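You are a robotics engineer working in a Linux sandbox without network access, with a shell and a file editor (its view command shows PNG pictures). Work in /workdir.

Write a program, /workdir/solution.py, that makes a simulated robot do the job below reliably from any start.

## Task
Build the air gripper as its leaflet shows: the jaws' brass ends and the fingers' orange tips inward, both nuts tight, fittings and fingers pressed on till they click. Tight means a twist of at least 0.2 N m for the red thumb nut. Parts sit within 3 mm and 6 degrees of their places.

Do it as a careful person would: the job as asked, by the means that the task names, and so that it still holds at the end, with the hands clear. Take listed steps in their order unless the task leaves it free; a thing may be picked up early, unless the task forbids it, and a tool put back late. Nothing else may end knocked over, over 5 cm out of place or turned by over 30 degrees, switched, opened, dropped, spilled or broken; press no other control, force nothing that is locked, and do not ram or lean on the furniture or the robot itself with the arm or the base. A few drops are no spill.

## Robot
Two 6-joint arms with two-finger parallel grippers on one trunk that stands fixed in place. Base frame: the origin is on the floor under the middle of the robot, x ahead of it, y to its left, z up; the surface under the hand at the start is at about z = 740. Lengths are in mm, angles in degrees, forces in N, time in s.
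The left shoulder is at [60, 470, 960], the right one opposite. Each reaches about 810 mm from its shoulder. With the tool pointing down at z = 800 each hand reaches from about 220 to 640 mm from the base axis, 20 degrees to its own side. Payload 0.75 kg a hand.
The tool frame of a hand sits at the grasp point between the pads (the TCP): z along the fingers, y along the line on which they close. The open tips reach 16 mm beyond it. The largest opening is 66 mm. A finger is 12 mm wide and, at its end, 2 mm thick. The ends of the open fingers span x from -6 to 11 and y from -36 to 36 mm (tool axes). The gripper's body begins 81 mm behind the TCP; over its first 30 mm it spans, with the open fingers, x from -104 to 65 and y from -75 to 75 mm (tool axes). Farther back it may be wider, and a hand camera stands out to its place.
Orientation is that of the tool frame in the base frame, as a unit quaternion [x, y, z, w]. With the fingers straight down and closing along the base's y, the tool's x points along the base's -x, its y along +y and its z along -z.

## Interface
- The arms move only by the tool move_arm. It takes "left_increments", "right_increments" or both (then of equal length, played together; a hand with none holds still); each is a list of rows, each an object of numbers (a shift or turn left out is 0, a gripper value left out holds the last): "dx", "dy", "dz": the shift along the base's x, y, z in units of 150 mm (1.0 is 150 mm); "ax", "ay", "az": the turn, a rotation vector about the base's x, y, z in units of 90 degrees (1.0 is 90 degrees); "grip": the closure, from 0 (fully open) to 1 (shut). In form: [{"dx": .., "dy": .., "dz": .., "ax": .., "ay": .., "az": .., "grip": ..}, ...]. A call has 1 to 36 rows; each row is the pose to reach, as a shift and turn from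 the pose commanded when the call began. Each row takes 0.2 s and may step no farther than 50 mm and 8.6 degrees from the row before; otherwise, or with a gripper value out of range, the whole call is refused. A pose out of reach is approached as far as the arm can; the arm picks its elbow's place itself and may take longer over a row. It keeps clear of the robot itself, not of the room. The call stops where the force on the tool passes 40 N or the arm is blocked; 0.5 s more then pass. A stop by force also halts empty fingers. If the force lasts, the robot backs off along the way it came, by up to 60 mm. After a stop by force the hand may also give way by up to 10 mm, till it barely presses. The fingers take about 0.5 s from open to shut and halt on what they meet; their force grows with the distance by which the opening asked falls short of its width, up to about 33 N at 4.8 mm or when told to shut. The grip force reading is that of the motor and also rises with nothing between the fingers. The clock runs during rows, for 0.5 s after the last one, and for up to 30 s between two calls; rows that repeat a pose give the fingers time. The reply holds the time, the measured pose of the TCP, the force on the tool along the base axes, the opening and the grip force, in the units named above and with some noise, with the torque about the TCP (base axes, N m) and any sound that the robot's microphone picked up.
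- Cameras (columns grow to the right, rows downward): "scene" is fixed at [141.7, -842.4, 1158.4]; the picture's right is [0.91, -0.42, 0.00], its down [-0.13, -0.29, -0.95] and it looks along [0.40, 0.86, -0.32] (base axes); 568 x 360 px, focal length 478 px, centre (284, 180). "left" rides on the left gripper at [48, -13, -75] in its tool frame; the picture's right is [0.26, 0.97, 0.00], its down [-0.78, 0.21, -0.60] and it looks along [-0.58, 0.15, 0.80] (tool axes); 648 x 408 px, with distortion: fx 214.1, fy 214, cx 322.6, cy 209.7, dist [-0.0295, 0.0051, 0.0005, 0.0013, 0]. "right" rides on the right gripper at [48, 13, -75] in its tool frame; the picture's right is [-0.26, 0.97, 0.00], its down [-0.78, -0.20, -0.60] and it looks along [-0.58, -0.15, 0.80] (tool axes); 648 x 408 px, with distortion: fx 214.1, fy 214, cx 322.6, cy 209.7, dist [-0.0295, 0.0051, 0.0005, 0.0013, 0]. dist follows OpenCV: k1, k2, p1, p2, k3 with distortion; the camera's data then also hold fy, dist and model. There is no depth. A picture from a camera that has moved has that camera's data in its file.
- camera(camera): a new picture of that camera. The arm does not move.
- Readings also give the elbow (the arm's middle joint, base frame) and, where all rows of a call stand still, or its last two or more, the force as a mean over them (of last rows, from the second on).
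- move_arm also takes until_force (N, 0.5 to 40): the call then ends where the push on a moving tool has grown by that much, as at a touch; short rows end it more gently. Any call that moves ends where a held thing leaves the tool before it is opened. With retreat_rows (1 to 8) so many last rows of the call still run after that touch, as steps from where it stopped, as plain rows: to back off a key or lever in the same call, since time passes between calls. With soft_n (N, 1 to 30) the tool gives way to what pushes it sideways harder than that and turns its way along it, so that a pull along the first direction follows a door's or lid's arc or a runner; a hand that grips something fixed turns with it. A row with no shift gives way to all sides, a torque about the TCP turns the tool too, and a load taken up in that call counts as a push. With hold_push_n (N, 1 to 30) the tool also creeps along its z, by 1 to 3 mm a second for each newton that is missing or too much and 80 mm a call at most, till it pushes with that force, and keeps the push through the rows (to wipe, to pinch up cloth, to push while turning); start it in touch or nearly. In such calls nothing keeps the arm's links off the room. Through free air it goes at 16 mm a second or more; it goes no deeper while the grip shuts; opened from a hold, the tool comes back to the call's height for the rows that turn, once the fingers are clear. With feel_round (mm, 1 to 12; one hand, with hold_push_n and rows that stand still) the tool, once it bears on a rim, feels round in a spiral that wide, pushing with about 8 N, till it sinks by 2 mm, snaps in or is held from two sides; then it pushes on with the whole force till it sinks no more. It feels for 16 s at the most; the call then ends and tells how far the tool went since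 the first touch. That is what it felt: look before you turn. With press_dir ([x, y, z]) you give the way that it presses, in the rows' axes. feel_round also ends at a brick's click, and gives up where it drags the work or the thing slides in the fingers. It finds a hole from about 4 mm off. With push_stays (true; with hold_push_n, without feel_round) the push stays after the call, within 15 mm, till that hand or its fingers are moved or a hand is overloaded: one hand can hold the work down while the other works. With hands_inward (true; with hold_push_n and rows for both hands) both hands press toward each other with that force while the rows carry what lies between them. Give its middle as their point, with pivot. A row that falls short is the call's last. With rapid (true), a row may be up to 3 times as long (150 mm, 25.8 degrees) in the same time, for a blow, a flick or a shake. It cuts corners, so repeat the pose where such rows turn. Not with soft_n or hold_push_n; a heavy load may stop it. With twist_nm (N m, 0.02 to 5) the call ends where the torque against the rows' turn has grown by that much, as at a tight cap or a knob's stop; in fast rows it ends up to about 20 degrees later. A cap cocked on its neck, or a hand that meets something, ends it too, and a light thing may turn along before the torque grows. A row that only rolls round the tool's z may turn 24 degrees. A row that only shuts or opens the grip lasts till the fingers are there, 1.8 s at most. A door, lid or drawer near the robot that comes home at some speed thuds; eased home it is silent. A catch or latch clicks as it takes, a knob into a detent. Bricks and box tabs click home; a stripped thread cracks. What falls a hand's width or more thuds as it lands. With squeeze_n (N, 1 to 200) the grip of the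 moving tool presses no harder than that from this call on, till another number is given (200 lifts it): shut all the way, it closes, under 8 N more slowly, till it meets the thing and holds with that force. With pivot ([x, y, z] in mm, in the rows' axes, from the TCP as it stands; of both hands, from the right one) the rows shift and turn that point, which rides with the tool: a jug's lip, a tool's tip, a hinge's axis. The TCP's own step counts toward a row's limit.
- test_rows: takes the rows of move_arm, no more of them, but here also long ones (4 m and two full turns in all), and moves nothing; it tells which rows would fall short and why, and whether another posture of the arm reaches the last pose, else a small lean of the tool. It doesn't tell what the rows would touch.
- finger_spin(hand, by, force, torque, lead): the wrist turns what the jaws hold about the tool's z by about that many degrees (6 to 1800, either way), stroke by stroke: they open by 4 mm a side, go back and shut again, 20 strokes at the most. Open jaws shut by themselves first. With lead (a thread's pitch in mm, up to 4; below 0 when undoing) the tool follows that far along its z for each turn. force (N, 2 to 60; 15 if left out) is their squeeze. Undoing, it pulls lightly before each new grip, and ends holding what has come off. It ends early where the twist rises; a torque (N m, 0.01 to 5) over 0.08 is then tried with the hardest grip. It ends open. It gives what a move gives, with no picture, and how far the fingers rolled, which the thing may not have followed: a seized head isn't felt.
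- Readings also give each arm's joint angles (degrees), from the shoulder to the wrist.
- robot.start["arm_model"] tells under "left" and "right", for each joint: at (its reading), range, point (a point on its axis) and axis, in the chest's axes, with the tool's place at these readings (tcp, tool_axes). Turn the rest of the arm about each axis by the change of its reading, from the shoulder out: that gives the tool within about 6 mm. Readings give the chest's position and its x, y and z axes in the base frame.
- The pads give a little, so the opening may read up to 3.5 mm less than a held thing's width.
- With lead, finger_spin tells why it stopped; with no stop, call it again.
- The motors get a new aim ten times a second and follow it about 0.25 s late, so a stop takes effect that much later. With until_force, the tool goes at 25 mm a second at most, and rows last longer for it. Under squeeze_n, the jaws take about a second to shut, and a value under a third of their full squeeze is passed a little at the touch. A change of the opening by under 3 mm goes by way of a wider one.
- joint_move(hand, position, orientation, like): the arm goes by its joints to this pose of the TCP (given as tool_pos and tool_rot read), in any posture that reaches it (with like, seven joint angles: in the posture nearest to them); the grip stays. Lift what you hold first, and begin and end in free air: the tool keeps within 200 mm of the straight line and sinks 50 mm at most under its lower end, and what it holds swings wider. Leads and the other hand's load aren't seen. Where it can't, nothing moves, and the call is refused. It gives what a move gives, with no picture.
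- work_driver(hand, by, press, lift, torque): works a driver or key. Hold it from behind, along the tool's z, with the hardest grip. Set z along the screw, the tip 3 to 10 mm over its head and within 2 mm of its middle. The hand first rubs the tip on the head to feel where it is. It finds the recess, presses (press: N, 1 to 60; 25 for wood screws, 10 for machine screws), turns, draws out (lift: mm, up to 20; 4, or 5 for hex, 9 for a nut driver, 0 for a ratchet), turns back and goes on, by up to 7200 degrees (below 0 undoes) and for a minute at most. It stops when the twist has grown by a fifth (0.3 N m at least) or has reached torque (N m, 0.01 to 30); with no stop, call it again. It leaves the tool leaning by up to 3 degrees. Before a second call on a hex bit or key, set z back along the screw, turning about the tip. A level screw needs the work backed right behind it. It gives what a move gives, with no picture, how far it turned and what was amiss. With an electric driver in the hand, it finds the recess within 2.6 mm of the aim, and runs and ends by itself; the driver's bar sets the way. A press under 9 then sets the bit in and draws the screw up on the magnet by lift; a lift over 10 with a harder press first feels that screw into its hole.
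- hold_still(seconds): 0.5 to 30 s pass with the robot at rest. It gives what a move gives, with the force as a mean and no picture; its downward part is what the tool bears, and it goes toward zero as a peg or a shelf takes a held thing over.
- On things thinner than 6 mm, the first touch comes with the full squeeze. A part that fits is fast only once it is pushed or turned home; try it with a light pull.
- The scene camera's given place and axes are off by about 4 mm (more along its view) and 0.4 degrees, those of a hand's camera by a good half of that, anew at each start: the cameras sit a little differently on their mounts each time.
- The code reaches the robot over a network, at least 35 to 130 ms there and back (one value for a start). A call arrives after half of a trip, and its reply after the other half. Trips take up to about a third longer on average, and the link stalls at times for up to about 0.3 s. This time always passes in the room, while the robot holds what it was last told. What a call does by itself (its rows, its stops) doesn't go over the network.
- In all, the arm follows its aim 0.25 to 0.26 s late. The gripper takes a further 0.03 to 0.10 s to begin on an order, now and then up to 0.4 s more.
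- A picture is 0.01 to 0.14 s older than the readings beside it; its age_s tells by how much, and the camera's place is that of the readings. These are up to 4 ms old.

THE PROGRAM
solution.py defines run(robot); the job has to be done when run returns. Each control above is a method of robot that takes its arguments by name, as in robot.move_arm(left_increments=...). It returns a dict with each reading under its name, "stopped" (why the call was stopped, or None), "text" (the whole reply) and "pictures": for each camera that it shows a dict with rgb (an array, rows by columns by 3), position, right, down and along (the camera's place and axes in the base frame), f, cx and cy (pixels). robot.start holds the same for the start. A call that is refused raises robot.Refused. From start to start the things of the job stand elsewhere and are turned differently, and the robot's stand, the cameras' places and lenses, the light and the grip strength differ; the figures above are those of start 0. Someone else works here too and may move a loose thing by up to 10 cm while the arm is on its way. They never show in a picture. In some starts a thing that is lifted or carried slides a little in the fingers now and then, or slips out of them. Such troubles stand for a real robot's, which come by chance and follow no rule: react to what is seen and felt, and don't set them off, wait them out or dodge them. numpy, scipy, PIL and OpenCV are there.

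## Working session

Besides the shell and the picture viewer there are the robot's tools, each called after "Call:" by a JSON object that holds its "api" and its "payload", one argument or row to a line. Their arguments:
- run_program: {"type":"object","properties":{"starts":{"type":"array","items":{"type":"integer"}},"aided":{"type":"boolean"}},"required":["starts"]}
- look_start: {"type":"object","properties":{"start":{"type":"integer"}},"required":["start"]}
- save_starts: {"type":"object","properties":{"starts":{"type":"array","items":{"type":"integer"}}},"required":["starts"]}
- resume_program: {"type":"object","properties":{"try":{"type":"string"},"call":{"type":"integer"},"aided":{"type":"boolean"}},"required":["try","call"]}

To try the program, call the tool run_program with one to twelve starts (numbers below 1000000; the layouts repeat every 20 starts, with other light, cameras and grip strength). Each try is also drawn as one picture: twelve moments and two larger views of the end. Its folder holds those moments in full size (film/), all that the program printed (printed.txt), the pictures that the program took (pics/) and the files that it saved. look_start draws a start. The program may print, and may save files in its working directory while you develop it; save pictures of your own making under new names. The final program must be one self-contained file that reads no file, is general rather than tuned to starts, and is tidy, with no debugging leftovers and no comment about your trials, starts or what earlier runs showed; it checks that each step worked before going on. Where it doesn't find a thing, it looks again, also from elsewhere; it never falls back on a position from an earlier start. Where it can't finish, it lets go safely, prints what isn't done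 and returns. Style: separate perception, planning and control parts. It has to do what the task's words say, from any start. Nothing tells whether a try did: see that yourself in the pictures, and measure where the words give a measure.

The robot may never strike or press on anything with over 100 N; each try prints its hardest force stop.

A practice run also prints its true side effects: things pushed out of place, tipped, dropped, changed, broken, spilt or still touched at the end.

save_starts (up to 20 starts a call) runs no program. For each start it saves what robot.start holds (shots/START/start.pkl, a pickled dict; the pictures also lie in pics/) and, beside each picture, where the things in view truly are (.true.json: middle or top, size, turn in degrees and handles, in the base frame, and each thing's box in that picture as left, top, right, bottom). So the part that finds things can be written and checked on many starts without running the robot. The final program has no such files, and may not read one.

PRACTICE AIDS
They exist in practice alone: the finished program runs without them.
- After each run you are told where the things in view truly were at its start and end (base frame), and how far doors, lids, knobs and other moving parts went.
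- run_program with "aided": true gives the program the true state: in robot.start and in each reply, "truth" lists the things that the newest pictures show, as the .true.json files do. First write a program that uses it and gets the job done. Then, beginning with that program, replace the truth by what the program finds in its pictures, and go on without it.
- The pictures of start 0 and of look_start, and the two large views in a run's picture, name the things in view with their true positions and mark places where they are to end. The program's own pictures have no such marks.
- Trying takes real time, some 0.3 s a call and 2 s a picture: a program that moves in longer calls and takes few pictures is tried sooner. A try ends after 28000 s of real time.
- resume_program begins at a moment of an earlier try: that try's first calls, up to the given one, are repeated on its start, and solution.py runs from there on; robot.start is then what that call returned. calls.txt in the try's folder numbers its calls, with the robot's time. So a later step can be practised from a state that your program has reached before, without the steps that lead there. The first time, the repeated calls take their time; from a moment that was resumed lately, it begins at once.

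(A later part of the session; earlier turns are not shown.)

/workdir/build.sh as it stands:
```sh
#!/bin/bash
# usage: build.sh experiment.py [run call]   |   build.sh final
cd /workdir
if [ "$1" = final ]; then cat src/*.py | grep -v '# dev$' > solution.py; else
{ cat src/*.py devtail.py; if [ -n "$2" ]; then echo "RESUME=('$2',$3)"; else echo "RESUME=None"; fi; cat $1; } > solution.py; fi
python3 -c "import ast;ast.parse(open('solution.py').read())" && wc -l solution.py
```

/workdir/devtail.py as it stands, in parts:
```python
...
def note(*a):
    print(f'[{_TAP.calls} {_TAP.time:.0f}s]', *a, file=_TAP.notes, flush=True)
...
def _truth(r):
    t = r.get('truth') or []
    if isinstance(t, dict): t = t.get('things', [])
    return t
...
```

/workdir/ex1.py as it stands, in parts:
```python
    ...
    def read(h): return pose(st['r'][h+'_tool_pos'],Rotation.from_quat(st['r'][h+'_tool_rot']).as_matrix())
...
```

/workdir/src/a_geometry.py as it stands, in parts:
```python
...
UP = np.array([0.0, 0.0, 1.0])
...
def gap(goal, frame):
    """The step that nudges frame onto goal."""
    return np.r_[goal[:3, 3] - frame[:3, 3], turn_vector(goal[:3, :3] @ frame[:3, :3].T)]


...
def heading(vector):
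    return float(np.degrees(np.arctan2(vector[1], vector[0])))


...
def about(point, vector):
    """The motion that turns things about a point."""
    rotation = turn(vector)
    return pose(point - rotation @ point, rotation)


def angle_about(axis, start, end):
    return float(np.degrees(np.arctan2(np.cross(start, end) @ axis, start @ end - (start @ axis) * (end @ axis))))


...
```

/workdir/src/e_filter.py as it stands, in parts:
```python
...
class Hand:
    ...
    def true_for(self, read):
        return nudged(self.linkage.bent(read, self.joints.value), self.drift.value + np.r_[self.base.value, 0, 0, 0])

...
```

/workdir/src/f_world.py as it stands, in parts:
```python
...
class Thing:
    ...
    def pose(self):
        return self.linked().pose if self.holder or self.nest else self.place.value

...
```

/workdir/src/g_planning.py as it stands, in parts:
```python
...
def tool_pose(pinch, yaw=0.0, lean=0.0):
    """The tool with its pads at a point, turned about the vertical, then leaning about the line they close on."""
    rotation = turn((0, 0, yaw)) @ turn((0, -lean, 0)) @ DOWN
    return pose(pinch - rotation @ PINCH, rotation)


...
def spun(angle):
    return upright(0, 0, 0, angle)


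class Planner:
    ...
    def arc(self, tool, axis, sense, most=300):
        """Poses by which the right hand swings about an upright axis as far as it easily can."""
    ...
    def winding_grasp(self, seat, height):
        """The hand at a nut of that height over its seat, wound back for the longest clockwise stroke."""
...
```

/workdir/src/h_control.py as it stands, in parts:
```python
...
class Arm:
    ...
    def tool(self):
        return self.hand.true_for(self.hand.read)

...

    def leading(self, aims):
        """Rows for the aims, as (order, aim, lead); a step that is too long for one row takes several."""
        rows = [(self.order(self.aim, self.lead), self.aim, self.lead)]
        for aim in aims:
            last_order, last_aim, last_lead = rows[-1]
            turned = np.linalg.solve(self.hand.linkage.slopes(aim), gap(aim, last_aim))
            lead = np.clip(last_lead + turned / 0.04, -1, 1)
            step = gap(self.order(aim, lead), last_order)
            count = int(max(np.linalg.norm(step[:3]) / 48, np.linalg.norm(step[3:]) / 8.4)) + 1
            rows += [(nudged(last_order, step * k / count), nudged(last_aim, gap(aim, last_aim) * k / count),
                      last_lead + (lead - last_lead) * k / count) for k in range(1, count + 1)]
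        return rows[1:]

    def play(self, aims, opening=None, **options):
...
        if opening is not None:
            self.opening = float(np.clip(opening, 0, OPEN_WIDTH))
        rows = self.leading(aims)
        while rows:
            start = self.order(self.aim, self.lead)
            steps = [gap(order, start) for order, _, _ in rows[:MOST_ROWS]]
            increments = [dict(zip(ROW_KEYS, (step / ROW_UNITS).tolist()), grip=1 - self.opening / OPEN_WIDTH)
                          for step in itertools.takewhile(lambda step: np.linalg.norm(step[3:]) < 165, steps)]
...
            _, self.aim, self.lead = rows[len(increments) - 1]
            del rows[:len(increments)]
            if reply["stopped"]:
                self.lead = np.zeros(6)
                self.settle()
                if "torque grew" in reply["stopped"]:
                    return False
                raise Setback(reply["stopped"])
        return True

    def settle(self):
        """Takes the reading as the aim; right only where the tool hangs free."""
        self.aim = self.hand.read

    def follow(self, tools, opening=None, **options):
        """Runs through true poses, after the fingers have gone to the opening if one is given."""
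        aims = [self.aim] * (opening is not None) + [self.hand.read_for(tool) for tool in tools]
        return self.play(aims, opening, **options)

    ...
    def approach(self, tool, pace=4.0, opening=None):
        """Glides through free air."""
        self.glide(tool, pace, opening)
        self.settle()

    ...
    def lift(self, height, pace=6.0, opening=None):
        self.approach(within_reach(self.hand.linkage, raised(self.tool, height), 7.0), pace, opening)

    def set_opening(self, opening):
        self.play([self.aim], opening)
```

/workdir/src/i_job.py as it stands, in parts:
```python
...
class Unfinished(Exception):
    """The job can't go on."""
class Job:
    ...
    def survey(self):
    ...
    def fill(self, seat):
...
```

Call:
{"api": "run_program", "payload": {
  "starts": [5,0,4],
  "aided": true
}}

```text
start 5: the program ran to its end; ended at 329 s after 157 calls; force stops 12, the hardest at 46 N; side effects: grip nut is still touched; picture: runs/013_start5/film.png
truly, at the start (base frame, mm): gripper piston middle [584.0, 118.0, 773.0], turned 70.0 degrees; jaw guide middle [349.0, -275.0, 748.0], turned -110.0 degrees; blue cover plate middle [462.0, -316.0, 754.0], turned -90.0 degrees; sliding jaw middle [586.0, -297.0, 755.0], turned 96.0 degrees; yellow sensor middle [491.0, 211.0, 766.0], turned 70.0 degrees; sliding jaw middle [608.0, -372.0, 755.0], turned -122.0 degrees; yellow sensor middle [547.0, 190.0, 766.0], turned 70.0 degrees; gripper finger middle [649.0, -207.0, 766.0], turned -97.0 degrees; air fitting middle [472.0, 160.0, 761.0], turned 70.0 degrees; red thumb nut middle [453.0, 108.0, 769.0], turned 70.0 degrees; gripper finger middle [674.0, -288.0, 766.0], turned 74.0 degrees; air fitting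 middle [528.0, 139.0, 761.0], turned 70.0 degrees; red thumb nut middle [509.0, 87.0, 769.0], turned 70.0 degrees; kit board middle [528.0, 139.0, 752.0], turned -110.0 degrees; plate rest middle [462.0, -316.0, 746.0], turned -90.0 degrees
truly, at the end (base frame, mm): gripper piston middle [584.0, 118.0, 773.0], turned 70.0 degrees; jaw guide middle [349.0, -275.0, 748.0], turned -110.0 degrees; blue cover plate middle [462.0, -316.0, 754.0], turned -90.0 degrees; sliding jaw middle [586.0, -297.0, 755.0], turned 96.0 degrees; yellow sensor middle [491.0, 211.0, 766.0], turned 70.0 degrees; sliding jaw middle [608.0, -372.0, 755.0], turned -122.0 degrees; yellow sensor middle [547.0, 190.0, 766.0], turned 70.0 degrees; gripper finger middle [649.0, -207.0, 766.0], turned -97.0 degrees; air fitting middle [472.0, 160.0, 761.0], turned 70.0 degrees; red thumb nut middle [525.0, -174.0, 839.0], turned 95.0 degrees; gripper finger middle [674.0, -288.0, 766.0], turned 74.0 degrees; air fitting middle [528.0, 139.0, 761.0], turned 70.0 degrees; red thumb nut middle [525.0, -173.0, 872.0], turned 15.0 degrees; plate rest middle [462.0, -316.0, 746.0], turned -90.0 degrees; gripper leaflet middle [813.0, -124.0, 873.0], turned -88.0 degrees; kit board middle [528.0, 139.0, 752.0], turned -110.0 degrees
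lse 9])
    ~~~~~~~~^^^^^^^^^^^^^^^^^^^^^^^^^^^^^
  File "solution.py", line 1909, in fill
    self.deliver(plan)
    ~~~~~~~~~~~~^^^^^^
  File "solution.py", line 1881, in deliver
    raise Unfinished(f"the {plan.thing.kind.name} can't be put down")
<run_path>.Unfinished: the nut can't be put down

start 0: the program ran to its end; ended at 343 s after 134 calls; force stops 7, the hardest at 43 N; side effects: none; picture: runs/013_start0/film.png
truly, at the start (base frame, mm): gripper piston middle [534.0, 123.0, 773.0], turned 113.0 degrees; jaw guide middle [401.0, -202.0, 748.0], turned -78.0 degrees; blue cover plate middle [494.0, -328.0, 754.0], turned -81.0 degrees; sliding jaw middle [615.0, -205.0, 755.0], turned 96.0 degrees; yellow sensor middle [402.0, 127.0, 766.0], turned 113.0 degrees; sliding jaw middle [562.0, -351.0, 755.0], turned -63.0 degrees; yellow sensor middle [458.0, 150.0, 766.0], turned 113.0 degrees; gripper finger middle [637.0, -275.0, 766.0], turned -85.0 degrees; air fitting middle [424.0, 76.0, 761.0], turned 113.0 degrees; red thumb nut middle [445.0, 26.0, 769.0], turned 113.0 degrees; gripper finger middle [650.0, -369.0, 766.0], turned 85.0 degrees; air fitting middle [479.0, 100.0, 761.0], turned 113.0 degrees; red thumb nut middle [500.0, 49.0, 769.0], turned 113.0 degrees; kit board middle [479.0, 100.0, 752.0], turned -67.0 degrees; plate rest middle [494.0, -328.0, 746.0], turned -81.0 degrees
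truly, at the end (base frame, mm): gripper piston middle [534.0, 121.0, 773.0], turned 112.0 degrees; jaw guide middle [401.0, -202.0, 748.0], turned -78.0 degrees; blue cover plate middle [494.0, -328.0, 754.0], turned -81.0 degrees; sliding jaw middle [615.0, -205.0, 755.0], turned 96.0 degrees; yellow sensor middle [402.0, 126.0, 766.0], turned 112.0 degrees; sliding jaw middle [562.0, -351.0, 755.0], turned -63.0 degrees; yellow sensor middle [457.0, 149.0, 766.0], turned 112.0 degrees; gripper finger middle [637.0, -275.0, 766.0], turned -85.0 degrees; air fitting middle [423.0, 76.0, 761.0], turned 112.0 degrees; red thumb nut middle [525.0, -66.0, 838.0], turned -4.0 degrees; gripper finger middle [650.0, -369.0, 766.0], turned 85.0 degrees; air fitting middle [478.0, 98.0, 761.0], turned 112.0 degrees; red thumb nut middle [524.0, -69.0, 865.0], turned -99.0 degrees; kit board middle [478.0, 98.0, 752.0], turned -68.0 degrees; gripper leaflet middle [812.0, -86.0, 873.0], turned -90.0 degrees; plate rest middle [494.0, -328.0, 746.0], turned -81.0 degrees
in call
    r = getattr(self.robot, name)(**kw)
           ~~~~~~~~~~~~^^
Refused: -0.003030303030303161 is not a number from 0 to 1

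start 4: the program ran to its end; ended at 384 s after 178 calls; force stops 0; side effects: none; picture: runs/013_start4/film.png
truly, at the start (base frame, mm): gripper piston middle [453.0, 67.0, 773.0], turned 128.0 degrees; jaw guide middle [348.0, -252.0, 748.0], turned -66.0 degrees; blue cover plate middle [543.0, -308.0, 754.0], turned -99.0 degrees; sliding jaw middle [613.0, -234.0, 755.0], turned 91.0 degrees; yellow sensor middle [324.0, 36.0, 766.0], turned 128.0 degrees; sliding jaw middle [619.0, -288.0, 755.0], turned -112.0 degrees; yellow sensor middle [372.0, 73.0, 766.0], turned 128.0 degrees; gripper finger middle [666.0, -157.0, 766.0], turned -105.0 degrees; air fitting middle [358.0, -7.0, 761.0], turned 128.0 degrees; red thumb nut middle [392.0, -50.0, 769.0], turned 128.0 degrees; gripper finger middle [619.0, -392.0, 766.0], turned 117.0 degrees; air fitting middle [406.0, 30.0, 761.0], turned 128.0 degrees; red thumb nut middle [439.0, -13.0, 769.0], turned 128.0 degrees; kit board middle [406.0, 30.0, 752.0], turned -52.0 degrees; steel shaft middle [480.0, -659.0, 760.0], turned -90.0 degrees; steel shaft middle [480.0, -627.0, 760.0], turned -90.0 degrees
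truly, at the end (base frame, mm): gripper piston middle [453.0, 67.0, 773.0], turned 128.0 degrees; jaw guide middle [348.0, -252.0, 748.0], turned -66.0 degrees; blue cover plate middle [543.0, -308.0, 754.0], turned -99.0 degrees; sliding jaw middle [613.0, -234.0, 755.0], turned 91.0 degrees; yellow sensor middle [324.0, 36.0, 766.0], turned 128.0 degrees; sliding jaw middle [619.0, -288.0, 755.0], turned -112.0 degrees; yellow sensor middle [372.0, 73.0, 766.0], turned 128.0 degrees; gripper finger middle [666.0, -157.0, 766.0], turned -105.0 degrees; air fitting middle [358.0, -7.0, 761.0], turned 128.0 degrees; red thumb nut middle [472.0, -327.0, 751.0], turned 121.0 degrees; gripper finger middle [619.0, -392.0, 766.0], turned 117.0 degrees; air fitting middle [406.0, 30.0, 761.0], turned 128.0 degrees; red thumb nut middle [440.0, -13.0, 769.0], turned 128.0 degrees; plate rest middle [543.0, -308.0, 746.0], turned -99.0 degrees; kit board middle [406.0, 30.0, 752.0], turned -52.0 degrees; gripper leaflet middle [811.0, -92.0, 873.0], turned -92.0 degrees
```

```bash
cd /workdir; cat > nt.sh <<'E'
#!/bin/bash
# nt.sh run : condensed notes
sed 's/; the commanded pose is now the measured one//; s/(the readings are from after the stop)//; s/the force on the tool passed its limit at//; s/stopped in row/row/' runs/$1/notes.txt | grep -v "lined up\|at take\|^ \|back \[\|WORLD"
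E
chmod +x nt.sh; for s in 5 0 4; do ./nt.sh 013_start$s | awk '/sunk to/{p=1} p' | grep -v "look\|in hand" | head -13 | cut -c1-330; echo; done
```

```text
[33 72s] sunk to -3.4 [ 0.3 -0.1 -4.1 -0.3  0.1 -0.1] [ 4.8  3.  12. ]
[37 84s] ready [-2.2  0.6 -1.3  0.3  0.1 -0.3] (-49, 840.0)
[38 115s]    !! finger_spin the arm has no room for the strokes fingers rolled: 153.0 strokes: 5
[38 115s] SPUN {'by': 1000, 'lead': 1.25, 'force': 15} (167, 839.0) pinch off [-2.4 -1.4  6.6] width 20.7 roll 175.5
[43 140s]    !! finger_spin the jaws are shut, and hold nothing fingers rolled: 0.0 strokes: 0
[43 140s] SPUN {'by': 1500, 'lead': 1.25, 'force': 15, 'torque': 0.3} (36, 839.0) pinch off [ 10.1 -18.4  21.1] width 0.7 roll -0.7
[45 144s]    !! finger_spin the jaws are shut, and hold nothing fingers rolled: 0.0 strokes: 0
[45 144s] SPUN {'by': 900, 'lead': 1.25, 'force': 15, 'torque': 0.3} (45, 839.0) pinch off [ 11.3 -15.4  23.1] width 0.0 roll -0.3
[46 146s]    !! move_arm row 6 (right hand): the arm was blocked (hand on something outside)
[46 146s] SETBACK in deliver row 6 (right hand): the arm was blocked (hand on something outside)
[46 146s] SETBACK the fingers don't hold the nut
[48 148s] PLAN nut left lean 5 yaw 145 [330. -50.] 6
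[54 160s] closed 24.1 24.2 [ 0.6  1.4  1.5 -0.1  0.3 -0.3]

[22 44s] sunk to -3.4 [-1.2 -0.5 -4.  -0.4  0.3  0.3] [ 1.6  1.5 10.3]
[26 53s] ready [-2.3  0.9 -2.4  0.2  0.2 -0.1] (66, 840.0)
[27 92s]    !! finger_spin the arm has no room for the strokes fingers rolled: 153.0 strokes: 5
[27 92s] SPUN {'by': 1000, 'lead': 1.25, 'force': 15} (-61, 839.0) pinch off [ 1.1  0.1 17.8] width 24.8 roll 175.3
[32 117s]    !! finger_spin the jaws are shut, and hold nothing fingers rolled: 0.0 strokes: 0
[32 117s] SPUN {'by': 1500, 'lead': 1.25, 'force': 15, 'torque': 0.3} (176, 839.0) pinch off [ 13.6 -18.1  20.3] width 0.6 roll 0.7
[34 121s]    !! finger_spin the jaws are shut, and hold nothing fingers rolled: 0.0 strokes: 0
[34 121s] SPUN {'by': 900, 'lead': 1.25, 'force': 15, 'torque': 0.3} (176, 839.0) pinch off [ 13.2 -17.7  20.8] width 0.5 roll 1.4
[35 122s]    !! move_arm row 6 (right hand): the arm was blocked (hand on something outside)
[35 122s] SETBACK in deliver row 6 (right hand): the arm was blocked (hand on something outside)
[35 122s] SETBACK the fingers don't hold the nut
[37 125s] PLAN nut right lean 28 yaw -128 seat 36
[42 132s] closed 25.2 33.1 [-1.6  0.3 -2.9 -0.3  0.2  0.2]

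[25 57s] sunk to -3.4 [-0.5 -0.3 -3.5 -0.1 -0.1  0.2] [3.  1.3 9.7]
[29 69s] ready [-1.6  2.1  2.7  0.1 -0.1 -0.1] (41, 840.0)
[30 110s]    !! finger_spin the arm has no room for the strokes fingers rolled: 153.0 strokes: 5
[30 110s] SPUN {'by': 1000, 'lead': 1.25, 'force': 15} (-105, 839.0) pinch off [-1.3 -1.4  2.7] width 19.8 roll 175.4
[35 159s]    !! finger_spin the arm has no room for the strokes fingers rolled: 153.0 strokes: 5
[35 159s] SPUN {'by': 1500, 'lead': 1.25, 'force': 15, 'torque': 0.3} (-75, 839.0) pinch off [ 2.3  1.9 -1. ] width 18.3 roll 175.2
[39 205s]    !! finger_spin the grip shut on nothing fingers rolled: 151.0 strokes: 3
[39 205s] SPUN {'by': 900, 'lead': 1.25, 'force': 15, 'torque': 0.3} (-55, 839.0) pinch off [ -1.5  -0.8 -13. ] width 15.4 roll 175.2
[43 244s]    !! finger_spin the grip shut on nothing fingers rolled: 150.0 strokes: 2
[43 244s] SPUN {'by': 900, 'lead': 1.25, 'force': 15, 'torque': 0.3} (121, 751.0) pinch off [ 3.1  4.4 17.4] width 1.0 roll 136.5
[49 264s] regrip off [-2.1  2.   1.   0.4 -0.2 -0. ]
[50 265s] GRIP 19 -2 0.2 21.2
[59 272s] undo -2:121:0.01 -4:121:0.01 -6:121:-0.01 -8:121:-0.04 -10:121:-0.01 -13:121:-0.01 -16:121:0.02 -22:121:0.00 -30:121:0.01 w 0.2
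```

```bash
cd /workdir; python3 - <<'E'
p='/workdir/src/h_control.py'; s=open(p).read()
s=s.replace('''    def leading(self, aims):''','''    def leading(self, aims, stride):''').replace("np.linalg.norm(step[3:]) / 8.4)) + 1\n            rows","np.linalg.norm(step[3:]) / 8.4) / stride) + 1\n            rows")
s=s.replace("rows = self.leading(aims)",'rows = self.leading(aims, 3 if options.get("rapid") else 1)')
open(p,'w').write(s)
E
grep -n "stride" src/h_control.py
cat > ex.py <<'E'
def _nut(job, axis):
    c = [t for t in _truth(_TAP.last) if "nut" in t["name"]]
    t = min(c, key=lambda t: np.linalg.norm(np.array(t['centre'][:2]) - axis[:2])); return int(t['yaw']), t['centre'][2]
def _sweep(job, arm, axis, start, angles, label):
    out = []
    try:
        for a in angles:
            arm.follow([about(axis, (0, 0, -a)) @ start])
            out.append(f"{angle_about(UP, arm.tool[:3, 1], start[:3, 1]):.0f}:{_nut(job, axis)[0]}:{arm.twist:.2f}")
    except Setback as e: out.append('STOP')
    note(label, ' '.join(out), 'w', arm.hand.width, 'off', gap(start, arm.tool)[:3])
def _screw(self, plan):
    arm, seat = self.arms[plan.side], plan.seat
    axis, start = seat.pose[:3, 3], arm.hand.true_for(arm.aim)
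    outward = heading(axis - arm.hand.linkage.shoulder)
    lean = 0 if axis[1] < -120 else 18
    def grasp(h, dx=-2, yaw=0): return pose(axis) @ spun(outward + yaw) @ tool_pose((dx, 0, h), 0, lean)
    def regrip(tool):
        arm.set_opening(38); arm.settle(); arm.approach(tool, 12); arm.approach(tool); note('regrip off', gap(tool, arm.tool)); arm.set_opening(0)
    left = 2140; first = True
    while left > 24:
        stroke = self.planner.arc(start, axis, -1, left)
        arm.follow(stroke, 0) if first else arm.follow(stroke[::-2][::-1], 0, rapid=True)
        first = False
        left -= 8 * len(stroke); note('turned', left, _nut(self, axis), arm.hand.width, arm.force, gap(stroke[-1], arm.tool))
        if left <= 24: break
        start = self.planner.winding_grasp(seat, left / 288)
        stroke = [start] + self.planner.arc(start, axis, -1)
        here = np.argmax([tool[:3, 1] @ arm.tool[:3, 1] for tool in stroke])
        arm.follow(stroke[:here + 1:2][::-1], 37, rapid=True); arm.settle(); note('went back', gap(start, arm.tool), _nut(self, axis))
        if np.abs(gap(start, arm.tool)[:3]).max() > 3.5: arm.approach(start, 3.0)
    start = grasp(18, -2, 30); regrip(start)
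    _sweep(self, arm, axis, start, list(range(4, 100, 3)), 'first')
    for h, dx in ((21, -2), (17, -2), (10, -2), (17, 1)):
        try:
            start = grasp(h, dx); regrip(start)
            note('GRIP', h, dx, arm.hand.width, arm.reply['right_grasp_force'])
            _sweep(self, arm, axis, start, [-2, -4, -6, -8, -10, -13, -16, -22], 'undo')
            _sweep(self, arm, axis, start, [-16, -12] + list(range(-9, 36, 3)), 'tighten')
        except Setback as e: note(e)
    arm.set_opening(40); arm.settle(); arm.lift(30)
    raise Unfinished('done')
Job.screw = _screw
def _experiment(job, plan):
    job.survey()
    far = abs(_TAP.start['right_tool_pos'][0] - 314.1) < 0.5
    try: job.fill(job.seats[10 if far else 9])
    except Unfinished: pass
E
./build.sh ex.py
```

```text
58:    def leading(self, aims, stride):
66:            count = int(max(np.linalg.norm(step[:3]) / 48, np.linalg.norm(step[3:]) / 8.4) / stride) + 1
2057 solution.py
```

Call:
{"api": "run_program", "payload": {
  "starts": [5,0,4],
  "aided": true
}}

```text
start 5: the program ran to its end; ended at 316 s after 217 calls; force stops 0; side effects: none; picture: runs/014_start5/film.png
truly, at the start (base frame, mm): gripper piston middle [584.0, 118.0, 773.0], turned 70.0 degrees; jaw guide middle [349.0, -275.0, 748.0], turned -110.0 degrees; blue cover plate middle [462.0, -316.0, 754.0], turned -90.0 degrees; sliding jaw middle [586.0, -297.0, 755.0], turned 96.0 degrees; yellow sensor middle [491.0, 211.0, 766.0], turned 70.0 degrees; sliding jaw middle [608.0, -372.0, 755.0], turned -122.0 degrees; yellow sensor middle [547.0, 190.0, 766.0], turned 70.0 degrees; gripper finger middle [649.0, -207.0, 766.0], turned -97.0 degrees; air fitting middle [472.0, 160.0, 761.0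], turned 70.0 degrees; red thumb nut middle [453.0, 108.0, 769.0], turned 70.0 degrees; gripper finger middle [674.0, -288.0, 766.0], turned 74.0 degrees; air fitting middle [528.0, 139.0, 761.0], turned 70.0 degrees; red thumb nut middle [509.0, 87.0, 769.0], turned 70.0 degrees; kit board middle [528.0, 139.0, 752.0], turned -110.0 degrees; plate rest middle [462.0, -316.0, 746.0], turned -90.0 degrees
truly, at the end (base frame, mm): gripper piston middle [584.0, 118.0, 773.0], turned 70.0 degrees; jaw guide middle [349.0, -275.0, 748.0], turned -110.0 degrees; blue cover plate middle [462.0, -316.0, 754.0], turned -90.0 degrees; sliding jaw middle [586.0, -297.0, 755.0], turned 96.0 degrees; yellow sensor middle [491.0, 212.0, 766.0], turned 70.0 degrees; sliding jaw middle [608.0, -372.0, 755.0], turned -122.0 degrees; yellow sensor middle [547.0, 191.0, 766.0], turned 70.0 degrees; gripper finger middle [649.0, -207.0, 766.0], turned -97.0 degrees; air fitting middle [472.0, 160.0, 761.0], turned 70.0 degrees; red thumb nut middle [525.0, -174.0, 832.0], turned 16.0 degrees; gripper finger middle [674.0, -288.0, 766.0], turned 74.0 degrees; air fitting middle [528.0, 139.0, 761.0], turned 70.0 degrees; red thumb nut middle [509.0, 87.0, 769.0], turned 70.0 degrees; plate rest middle [462.0, -316.0, 746.0], turned -90.0 degrees; gripper leaflet middle [813.0, -124.0, 873.0], turned -88.0 degrees; kit board middle [528.0, 139.0, 752.0], turned -110.0 degrees

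start 0: the program ran to its end; ended at 290 s after 201 calls; force stops 2, the hardest at 40 N; side effects: none; picture: runs/014_start0/film.png
truly, at the start (base frame, mm): gripper piston middle [534.0, 123.0, 773.0], turned 113.0 degrees; jaw guide middle [401.0, -202.0, 748.0], turned -78.0 degrees; blue cover plate middle [494.0, -328.0, 754.0], turned -81.0 degrees; sliding jaw middle [615.0, -205.0, 755.0], turned 96.0 degrees; yellow sensor middle [402.0, 127.0, 766.0], turned 113.0 degrees; sliding jaw middle [562.0, -351.0, 755.0], turned -63.0 degrees; yellow sensor middle [458.0, 150.0, 766.0], turned 113.0 degrees; gripper finger middle [637.0, -275.0, 766.0], turned -85.0 degrees; air fitting middle [424.0, 76.0, 761.0], turned 113.0 degrees; red thumb nut middle [445.0, 26.0, 769.0], turned 113.0 degrees; gripper finger middle [650.0, -369.0, 766.0], turned 85.0 degrees; air fitting middle [479.0, 100.0, 761.0], turned 113.0 degrees; red thumb nut middle [500.0, 49.0, 769.0], turned 113.0 degrees; kit board middle [479.0, 100.0, 752.0], turned -67.0 degrees; plate rest middle [494.0, -328.0, 746.0], turned -81.0 degrees
truly, at the end (base frame, mm): gripper piston middle [534.0, 123.0, 773.0], turned 113.0 degrees; jaw guide middle [401.0, -202.0, 748.0], turned -78.0 degrees; blue cover plate middle [494.0, -328.0, 754.0], turned -81.0 degrees; sliding jaw middle [615.0, -205.0, 755.0], turned 96.0 degrees; yellow sensor middle [403.0, 127.0, 766.0], turned 113.0 degrees; sliding jaw middle [562.0, -351.0, 755.0], turned -63.0 degrees; yellow sensor middle [458.0, 150.0, 766.0], turned 113.0 degrees; gripper finger middle [637.0, -275.0, 766.0], turned -85.0 degrees; air fitting middle [424.0, 76.0, 761.0], turned 113.0 degrees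; red thumb nut middle [525.0, -66.0, 832.0], turned 103.0 degrees; gripper finger middle [650.0, -369.0, 766.0], turned 85.0 degrees; air fitting middle [479.0, 99.0, 761.0], turned 113.0 degrees; red thumb nut middle [500.0, 49.0, 769.0], turned 113.0 degrees; kit board middle [479.0, 99.0, 752.0], turned -67.0 degrees; gripper leaflet middle [812.0, -86.0, 873.0], turned -90.0 degrees; plate rest middle [494.0, -328.0, 746.0], turned -81.0 degrees

start 4: the program ran to its end; ended at 290 s after 208 calls; force stops 0; side effects: none; picture: runs/014_start4/film.png
truly, at the start (base frame, mm): gripper piston middle [453.0, 67.0, 773.0], turned 128.0 degrees; jaw guide middle [348.0, -252.0, 748.0], turned -66.0 degrees; blue cover plate middle [543.0, -308.0, 754.0], turned -99.0 degrees; sliding jaw middle [613.0, -234.0, 755.0], turned 91.0 degrees; yellow sensor middle [324.0, 36.0, 766.0], turned 128.0 degrees; sliding jaw middle [619.0, -288.0, 755.0], turned -112.0 degrees; yellow sensor middle [372.0, 73.0, 766.0], turned 128.0 degrees; gripper finger middle [666.0, -157.0, 766.0], turned -105.0 degrees; air fitting middle [358.0, -7.0, 761.0], turned 128.0 degrees; red thumb nut middle [392.0, -50.0, 769.0], turned 128.0 degrees; gripper finger middle [619.0, -392.0, 766.0], turned 117.0 degrees; air fitting middle [406.0, 30.0, 761.0], turned 128.0 degrees; red thumb nut middle [439.0, -13.0, 769.0], turned 128.0 degrees; kit board middle [406.0, 30.0, 752.0], turned -52.0 degrees; steel shaft middle [480.0, -659.0, 760.0], turned -90.0 degrees; steel shaft middle [480.0, -627.0, 760.0], turned -90.0 degrees
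truly, at the end (base frame, mm): gripper piston middle [453.0, 67.0, 773.0], turned 128.0 degrees; jaw guide middle [348.0, -252.0, 748.0], turned -66.0 degrees; blue cover plate middle [543.0, -308.0, 754.0], turned -99.0 degrees; sliding jaw middle [613.0, -234.0, 755.0], turned 91.0 degrees; yellow sensor middle [324.0, 36.0, 766.0], turned 128.0 degrees; sliding jaw middle [619.0, -288.0, 755.0], turned -112.0 degrees; yellow sensor middle [372.0, 73.0, 766.0], turned 128.0 degrees; gripper finger middle [666.0, -157.0, 766.0], turned -105.0 degrees; air fitting middle [358.0, -7.0, 761.0], turned 128.0 degrees; red thumb nut middle [525.0, -174.0, 832.0], turned 106.0 degrees; gripper finger middle [619.0, -392.0, 766.0], turned 117.0 degrees; air fitting middle [406.0, 30.0, 761.0], turned 128.0 degrees; red thumb nut middle [439.0, -13.0, 769.0], turned 128.0 degrees; plate rest middle [543.0, -308.0, 746.0], turned -99.0 degrees; kit board middle [406.0, 30.0, 752.0], turned -52.0 degrees; gripper leaflet middle [811.0, -92.0, 873.0], turned -92.0 degrees
```

```bash
cd /workdir; ls; ls src; wc -l src/*; cat nt.sh; ./nt.sh 014_start5 | grep -v "look\|in hand" | cut -c1-900
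```

```text
build.sh
cams3.pkl
dev.py
devtail.py
dims1.py
ex.py
ex1.py
ex2.py
ex_base.py
mont.py
nt.sh
old
pics
runs
shots
solution.py
src
st3.py
start0
t1.py
t10.py
t11.py
t2.py
t3.py
t4.py
t5.py
t6.py
t7.py
t8.py
t9.py
v
vw.py
a_geometry.py
b_shapes.py
c_models.py
d_vision.py
e_filter.py
f_world.py
g_planning.py
h_control.py
i_job.py
  159 src/a_geometry.py
  133 src/b_shapes.py
  167 src/c_models.py
  255 src/d_vision.py
  135 src/e_filter.py
  307 src/f_world.py
  349 src/g_planning.py
  121 src/h_control.py
  295 src/i_job.py
 1921 total
#!/bin/bash
# nt.sh run : condensed notes
sed 's/; the commanded pose is now the measured one//; s/(the readings are from after the stop)//; s/the force on the tool passed its limit at//; s/stopped in row/row/' runs/$1/notes.txt | grep -v "lined up\|at take\|^ \|back \[\|WORLD"
[8 22s] PLAN nut left lean 5 yaw 144 [330. -50.] 6
[14 39s] closed 24.5 24.4 [-1.1  0.8 -1.5  0.3  0.5 -0. ]
[18 46s] down, off [-1.9 -1.1 -0.2 -0.1  0.4 -0.1] [-6.6 12.   5.6]
[20 49s] PLAN nut right lean 0 yaw -121 seat 0
[26 62s] closed 24.0 24.0 [ 1.1 -0.3  0.7  0.  -0.2  0.3]
[33 74s] sunk to -3.4 [ 0.6  0.1 -4.6 -0.   0.2  0.1] [-2.1 -1.5  7.5]
[34 79s] turned 1980 (-144, 839.0) 24.0 [-8.2 -5.7 -3.5] [-0.4 -0.8 -5.4  2.2 -2.1 -0.5]
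[39 94s] turned 1676 (-84, 838.0) 22.7 [22.3 13.3 -0.6] [-0.5 -1.1  8.3 -0.8 -1.1 -0.3]
[44 108s] turned 1372 (-21, 837.0) 24.3 [15.4  9.5 -0.4] [-0.5 -0.3  0.1 -1.2 -1.4 -0.3]
[48 121s] turned 1068 (39, 836.0) 24.5 [5.2 3.5 0. ] [ 0.1  0.5  0.2 -0.9 -1.5 -0.7]
[52 135s] turned 764 (98, 835.0) 24.4 [16.8  9.9  0.1] [-1.3 -1.1  0.6 -1.1 -1.9 -0.4]
[56 148s] turned 460 (159, 834.0) 24.5 [13.8  9.8  1.1] [ 0.4  0.8  0.9 -0.9 -1.5 -0.7]
[60 161s] turned 156 (-142, 833.0) 24.4 [16.4 11.5  0.6] [-0.8 -0.5  0.6 -0.9 -1.7 -0.3]
[63 172s] turned 4 (71, 833.0) 24.4 [-11.1  -7.1   0.8] [-1.  -0.6  0.3  2.3 -2.3 -0.8]
[66 176s] regrip off [-1.4  2.  -0.9  0.2 -0.   0.1]
[99 205s] first 3:67:0.07 7:64:0.08 10:61:0.07 13:58:0.04 16:55:0.06 19:52:0.03 22:49:0.03 25:47:-0.01 28:44:0.06 31:42:0.03 33:41:0.12 36:40:0.10 40:39:0.10 42:37:0.11 45:35:0.18 48:32:0.17 51:31:0.22 53:29:0.28 56:28:0.26 59:26:0.23 63:26:0.19 66:26:0.14 68:25:0.25 71:23:0.31 73:21:0.37 77:21:0.24 81:21:0.18 83:21:0.19 86:21:0.21 88:19:0.36 91:16:0.32 93:15:0.51 w 23.6 off [ 6.2 -3.2 -3.4]
[102 210s] regrip off [-0.7  2.7  5.3  0.4 -0.3  0.2]
[103 211s] GRIP 21 -2 24.1 23.3
[111 218s] undo -1:16:-0.19 -2:16:-0.23 -5:16:-0.17 -6:16:-0.26 -8:16:-0.27 -12:16:-0.13 -14:16:-0.24 -21:16:-0.08 w 24.1 off [3.  4.3 4.6]
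[128 233s] tighten -18:16:0.33 -13:15:0.10 -11:15:0.32 -8:15:0.33 -5:15:0.25 -3:15:0.54 -2:15:0.76 3:15:0.45 7:15:0.22 10:15:0.23 13:15:0.27 14:15:0.44 18:15:0.41 23:15:0.06 26:15:0.15 29:15:0.14 32:15:0.14 w 15.8 off [14.4  0.4  4.2]
[131 237s] regrip off [-3.2  0.8 -3.7  0.1  0.5 -0.1]
[132 238s] GRIP 17 -2 24.2 24.3
[140 245s] undo -0:16:-0.22 -2:16:-0.29 -5:16:-0.21 -7:16:-0.29 -9:16:-0.21 -12:16:-0.19 -15:16:-0.07 -22:16:-0.02 w 24.6 off [ 0.2  0.1 -3.2]
[157 260s] tighten -17:15:0.22 -13:15:0.17 -10:15:0.15 -7:15:0.07 -3:15:0.01 -0:15:0.08 2:15:0.12 4:15:0.24 7:15:0.37 10:15:0.37 13:15:0.33 16:15:0.32 20:15:0.17 22:15:0.34 26:15:0.23 30:15:0.04 32:15:0.13 w 24.5 off [ 3.8  0.4 -2.8]
[160 264s] regrip off [-1.7  0.6 -1.8 -0.   0.  -0.2]
[161 265s] GRIP 10 -2 24.5 23.9
[169 272s] undo -1:16:-0.23 -2:16:-0.32 -5:16:-0.23 -7:16:-0.22 -9:16:-0.22 -12:16:-0.18 -15:16:-0.12 -22:16:-0.05 w 24.7 off [ 0.4  0.3 -2.4]
[186 287s] tighten -18:15:0.25 -14:15:0.18 -10:15:0.16 -7:15:0.08 -4:16:0.03 -0:16:0.02 2:15:0.14 5:15:0.21 7:15:0.34 10:15:0.30 13:15:0.38 16:15:0.32 20:15:0.17 22:15:0.34 25:15:0.26 29:15:0.10 32:15:0.15 w 24.4 off [ 4.1  0.2 -3. ]
[189 291s] regrip off [-3.1  2.1 -1.9 -0.1  0.1  0. ]
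[190 292s] GRIP 17 1 24.0 24.7
[198 299s] undo -0:16:-0.22 -2:16:-0.29 -4:16:-0.26 -6:16:-0.25 -8:16:-0.21 -12:16:-0.15 -15:16:-0.14 -21:16:-0.03 w 24.8 off [ 0.7 -0.8 -2.4]
[215 313s] tighten -17:15:0.22 -13:15:0.13 -10:15:0.14 -7:15:0.12 -3:15:0.05 -1:15:0.09 2:15:0.14 5:15:0.24 7:15:0.33 10:15:0.21 14:15:0.15 17:15:0.18 20:15:0.09 23:15:0.12 27:16:0.03 30:15:0.10 32:15:0.15 w 24.0 off [ 0.8  1.7 -2.1]
[217 316s] END real 586 cpu 41
```

```bash
cd /workdir; cat ex.py; cat src/h_control.py
```

```text
def _nut(job, axis):
    c = [t for t in _truth(_TAP.last) if "nut" in t["name"]]
    t = min(c, key=lambda t: np.linalg.norm(np.array(t['centre'][:2]) - axis[:2])); return int(t['yaw']), t['centre'][2]
def _sweep(job, arm, axis, start, angles, label):
    out = []
    try:
        for a in angles:
            arm.follow([about(axis, (0, 0, -a)) @ start])
            out.append(f"{angle_about(UP, arm.tool[:3, 1], start[:3, 1]):.0f}:{_nut(job, axis)[0]}:{arm.twist:.2f}")
    except Setback as e: out.append('STOP')
    note(label, ' '.join(out), 'w', arm.hand.width, 'off', gap(start, arm.tool)[:3])
def _screw(self, plan):
    arm, seat = self.arms[plan.side], plan.seat
    axis, start = seat.pose[:3, 3], arm.hand.true_for(arm.aim)
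    outward = heading(axis - arm.hand.linkage.shoulder)
    lean = 0 if axis[1] < -120 else 18
    def grasp(h, dx=-2, yaw=0): return pose(axis) @ spun(outward + yaw) @ tool_pose((dx, 0, h), 0, lean)
    def regrip(tool):
        arm.set_opening(38); arm.settle(); arm.approach(tool, 12); arm.approach(tool); note('regrip off', gap(tool, arm.tool)); arm.set_opening(0)
    left = 2140; first = True
    while left > 24:
        stroke = self.planner.arc(start, axis, -1, left)
        arm.follow(stroke, 0) if first else arm.follow(stroke[::-2][::-1], 0, rapid=True)
        first = False
        left -= 8 * len(stroke); note('turned', left, _nut(self, axis), arm.hand.width, arm.force, gap(stroke[-1], arm.tool))
        if left <= 24: break
        start = self.planner.winding_grasp(seat, left / 288)
        stroke = [start] + self.planner.arc(start, axis, -1)
        here = np.argmax([tool[:3, 1] @ arm.tool[:3, 1] for tool in stroke])
        arm.follow(stroke[:here + 1:2][::-1], 37, rapid=True); arm.settle(); note('went back', gap(start, arm.tool), _nut(self, axis))
        if np.abs(gap(start, arm.tool)[:3]).max() > 3.5: arm.approach(start, 3.0)
    start = grasp(18, -2, 30); regrip(start)
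    _sweep(self, arm, axis, start, list(range(4, 100, 3)), 'first')
    for h, dx in ((21, -2), (17, -2), (10, -2), (17, 1)):
        try:
            start = grasp(h, dx); regrip(start)
            note('GRIP', h, dx, arm.hand.width, arm.reply['right_grasp_force'])
            _sweep(self, arm, axis, start, [-2, -4, -6, -8, -10, -13, -16, -22], 'undo')
            _sweep(self, arm, axis, start, [-16, -12] + list(range(-9, 36, 3)), 'tighten')
        except Setback as e: note(e)
    arm.set_opening(40); arm.settle(); arm.lift(30)
    raise Unfinished('done')
Job.screw = _screw
def _experiment(job, plan):
    job.survey()
    far = abs(_TAP.start['right_tool_pos'][0] - 314.1) < 0.5
    try: job.fill(job.seats[10 if far else 9])
    except Unfinished: pass


# ======================================================================================
# Control: one arm
# ======================================================================================

ROW_UNITS = np.array([150.0, 150, 150, 90, 90, 90])
ROW_KEYS = ("dx", "dy", "dz", "ax", "ay", "az")
MOST_ROWS = 34
FRICTION_LAG = np.array([0.1, 1.0, 0.3, 0.22, 0.12, 0.12])


class Setback(Exception):
    """A step didn't go as planned; it may be tried again."""


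class Arm:
    """Moves a hand to true poses.

    Friction keeps each joint behind its order by a small angle, in the direction it last turned. The
    order leads by that angle, so that the tool goes straight even where a joint turns round. aim is the
    reading that the present order should give in free air.
    """

    def __init__(self, robot, hand):
        self.robot, self.hand, self.side = robot, hand, hand.side
        self.aim = hand.read
        self.lead = np.zeros(6)
        self.reply = robot.start  # dev
        self.opening = OPEN_WIDTH
        self.clicked = False

    @property
    def tool(self):
        return self.hand.true_for(self.hand.read)

    @property  # dev
    def twist(self):  # dev
        return self.reply[f"{self.side}_torque"][2]  # dev

    @property  # dev
    def force(self):  # dev
        return np.array(self.reply[f"{self.side}_ft_force"])  # dev

    def take_in(self, reply):
        self.reply = reply  # dev
        self.clicked |= "snap" in reply.get("heard", "") or "click" in reply.get("heard", "")
        self.hand.move_to(read_pose(reply, self.side))
        self.hand.width = reply[f"{self.side}_grip_width"]
        return reply

    def order(self, aim, lead):
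        """The shoulder's friction grows with the reach."""
        linkage = self.hand.linkage
        reach = np.linalg.norm((linkage.wrist(aim) - linkage.shoulder)[:2])
        return linkage.bent(aim, lead * FRICTION_LAG * (1, 0.3 + reach / 800, 1, 1, 1, 1))

    def leading(self, aims, stride):
        """Rows for the aims, as (order, aim, lead); a step that is too long for one row takes several."""
        rows = [(self.order(self.aim, self.lead), self.aim, self.lead)]
        for aim in aims:
            last_order, last_aim, last_lead = rows[-1]
            turned = np.linalg.solve(self.hand.linkage.slopes(aim), gap(aim, last_aim))
            lead = np.clip(last_lead + turned / 0.04, -1, 1)
            step = gap(self.order(aim, lead), last_order)
            count = int(max(np.linalg.norm(step[:3]) / 48, np.linalg.norm(step[3:]) / 8.4) / stride) + 1
            rows += [(nudged(last_order, step * k / count), nudged(last_aim, gap(aim, last_aim) * k / count),
                      last_lead + (lead - last_lead) * k / count) for k in range(1, count + 1)]
        return rows[1:]

    def play(self, aims, opening=None, **options):
        """Runs through the aims, in as many calls as it takes. Returns False if the twist asked for stopped it."""
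        if opening is not None:
            self.opening = float(np.clip(opening, 0, OPEN_WIDTH))
        rows = self.leading(aims, 3 if options.get("rapid") else 1)
        while rows:
            start = self.order(self.aim, self.lead)
            steps = [gap(order, start) for order, _, _ in rows[:MOST_ROWS]]
            increments = [dict(zip(ROW_KEYS, (step / ROW_UNITS).tolist()), grip=1 - self.opening / OPEN_WIDTH)
                          for step in itertools.takewhile(lambda step: np.linalg.norm(step[3:]) < 165, steps)]
            reply = self.take_in(self.robot.move_arm(**{f"{self.side}_increments": increments}, **options))
            _, self.aim, self.lead = rows[len(increments) - 1]
            del rows[:len(increments)]
            if reply["stopped"]:
                self.lead = np.zeros(6)
                self.settle()
                if "torque grew" in reply["stopped"]:
                    return False
                raise Setback(reply["stopped"])
        return True

    def settle(self):
        """Takes the reading as the aim; right only where the tool hangs free."""
        self.aim = self.hand.read

    def follow(self, tools, opening=None, **options):
        """Runs through true poses, after the fingers have gone to the opening if one is given."""
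        aims = [self.aim] * (opening is not None) + [self.hand.read_for(tool) for tool in tools]
        return self.play(aims, opening, **options)

    def glide(self, tool, pace=4.0, opening=None):
        """Goes straight to a true pose, by about pace mm a row."""
        step = gap(self.hand.read_for(tool), self.aim)
        count = int(max(np.linalg.norm(step[:3]) / pace, np.linalg.norm(step[3:]) / min(0.5 * pace, 8))) + 1
        self.play([nudged(self.aim, step * (k + 1) / count) for k in range(count)], opening)

    def approach(self, tool, pace=4.0, opening=None):
        """Glides through free air."""
        self.glide(tool, pace, opening)
        self.settle()

    def travel(self, room, goal, hulls, opening=None):
        tools = way(self.hand.linkage, room, hulls, self.hand.true_for(self.aim), goal)
        self.play([self.hand.read_for(tool) for tool in tools], opening)
        self.settle()

    def lift(self, height, pace=6.0, opening=None):
        self.approach(within_reach(self.hand.linkage, raised(self.tool, height), 7.0), pace, opening)

    def set_opening(self, opening):
        self.play([self.aim], opening)
```

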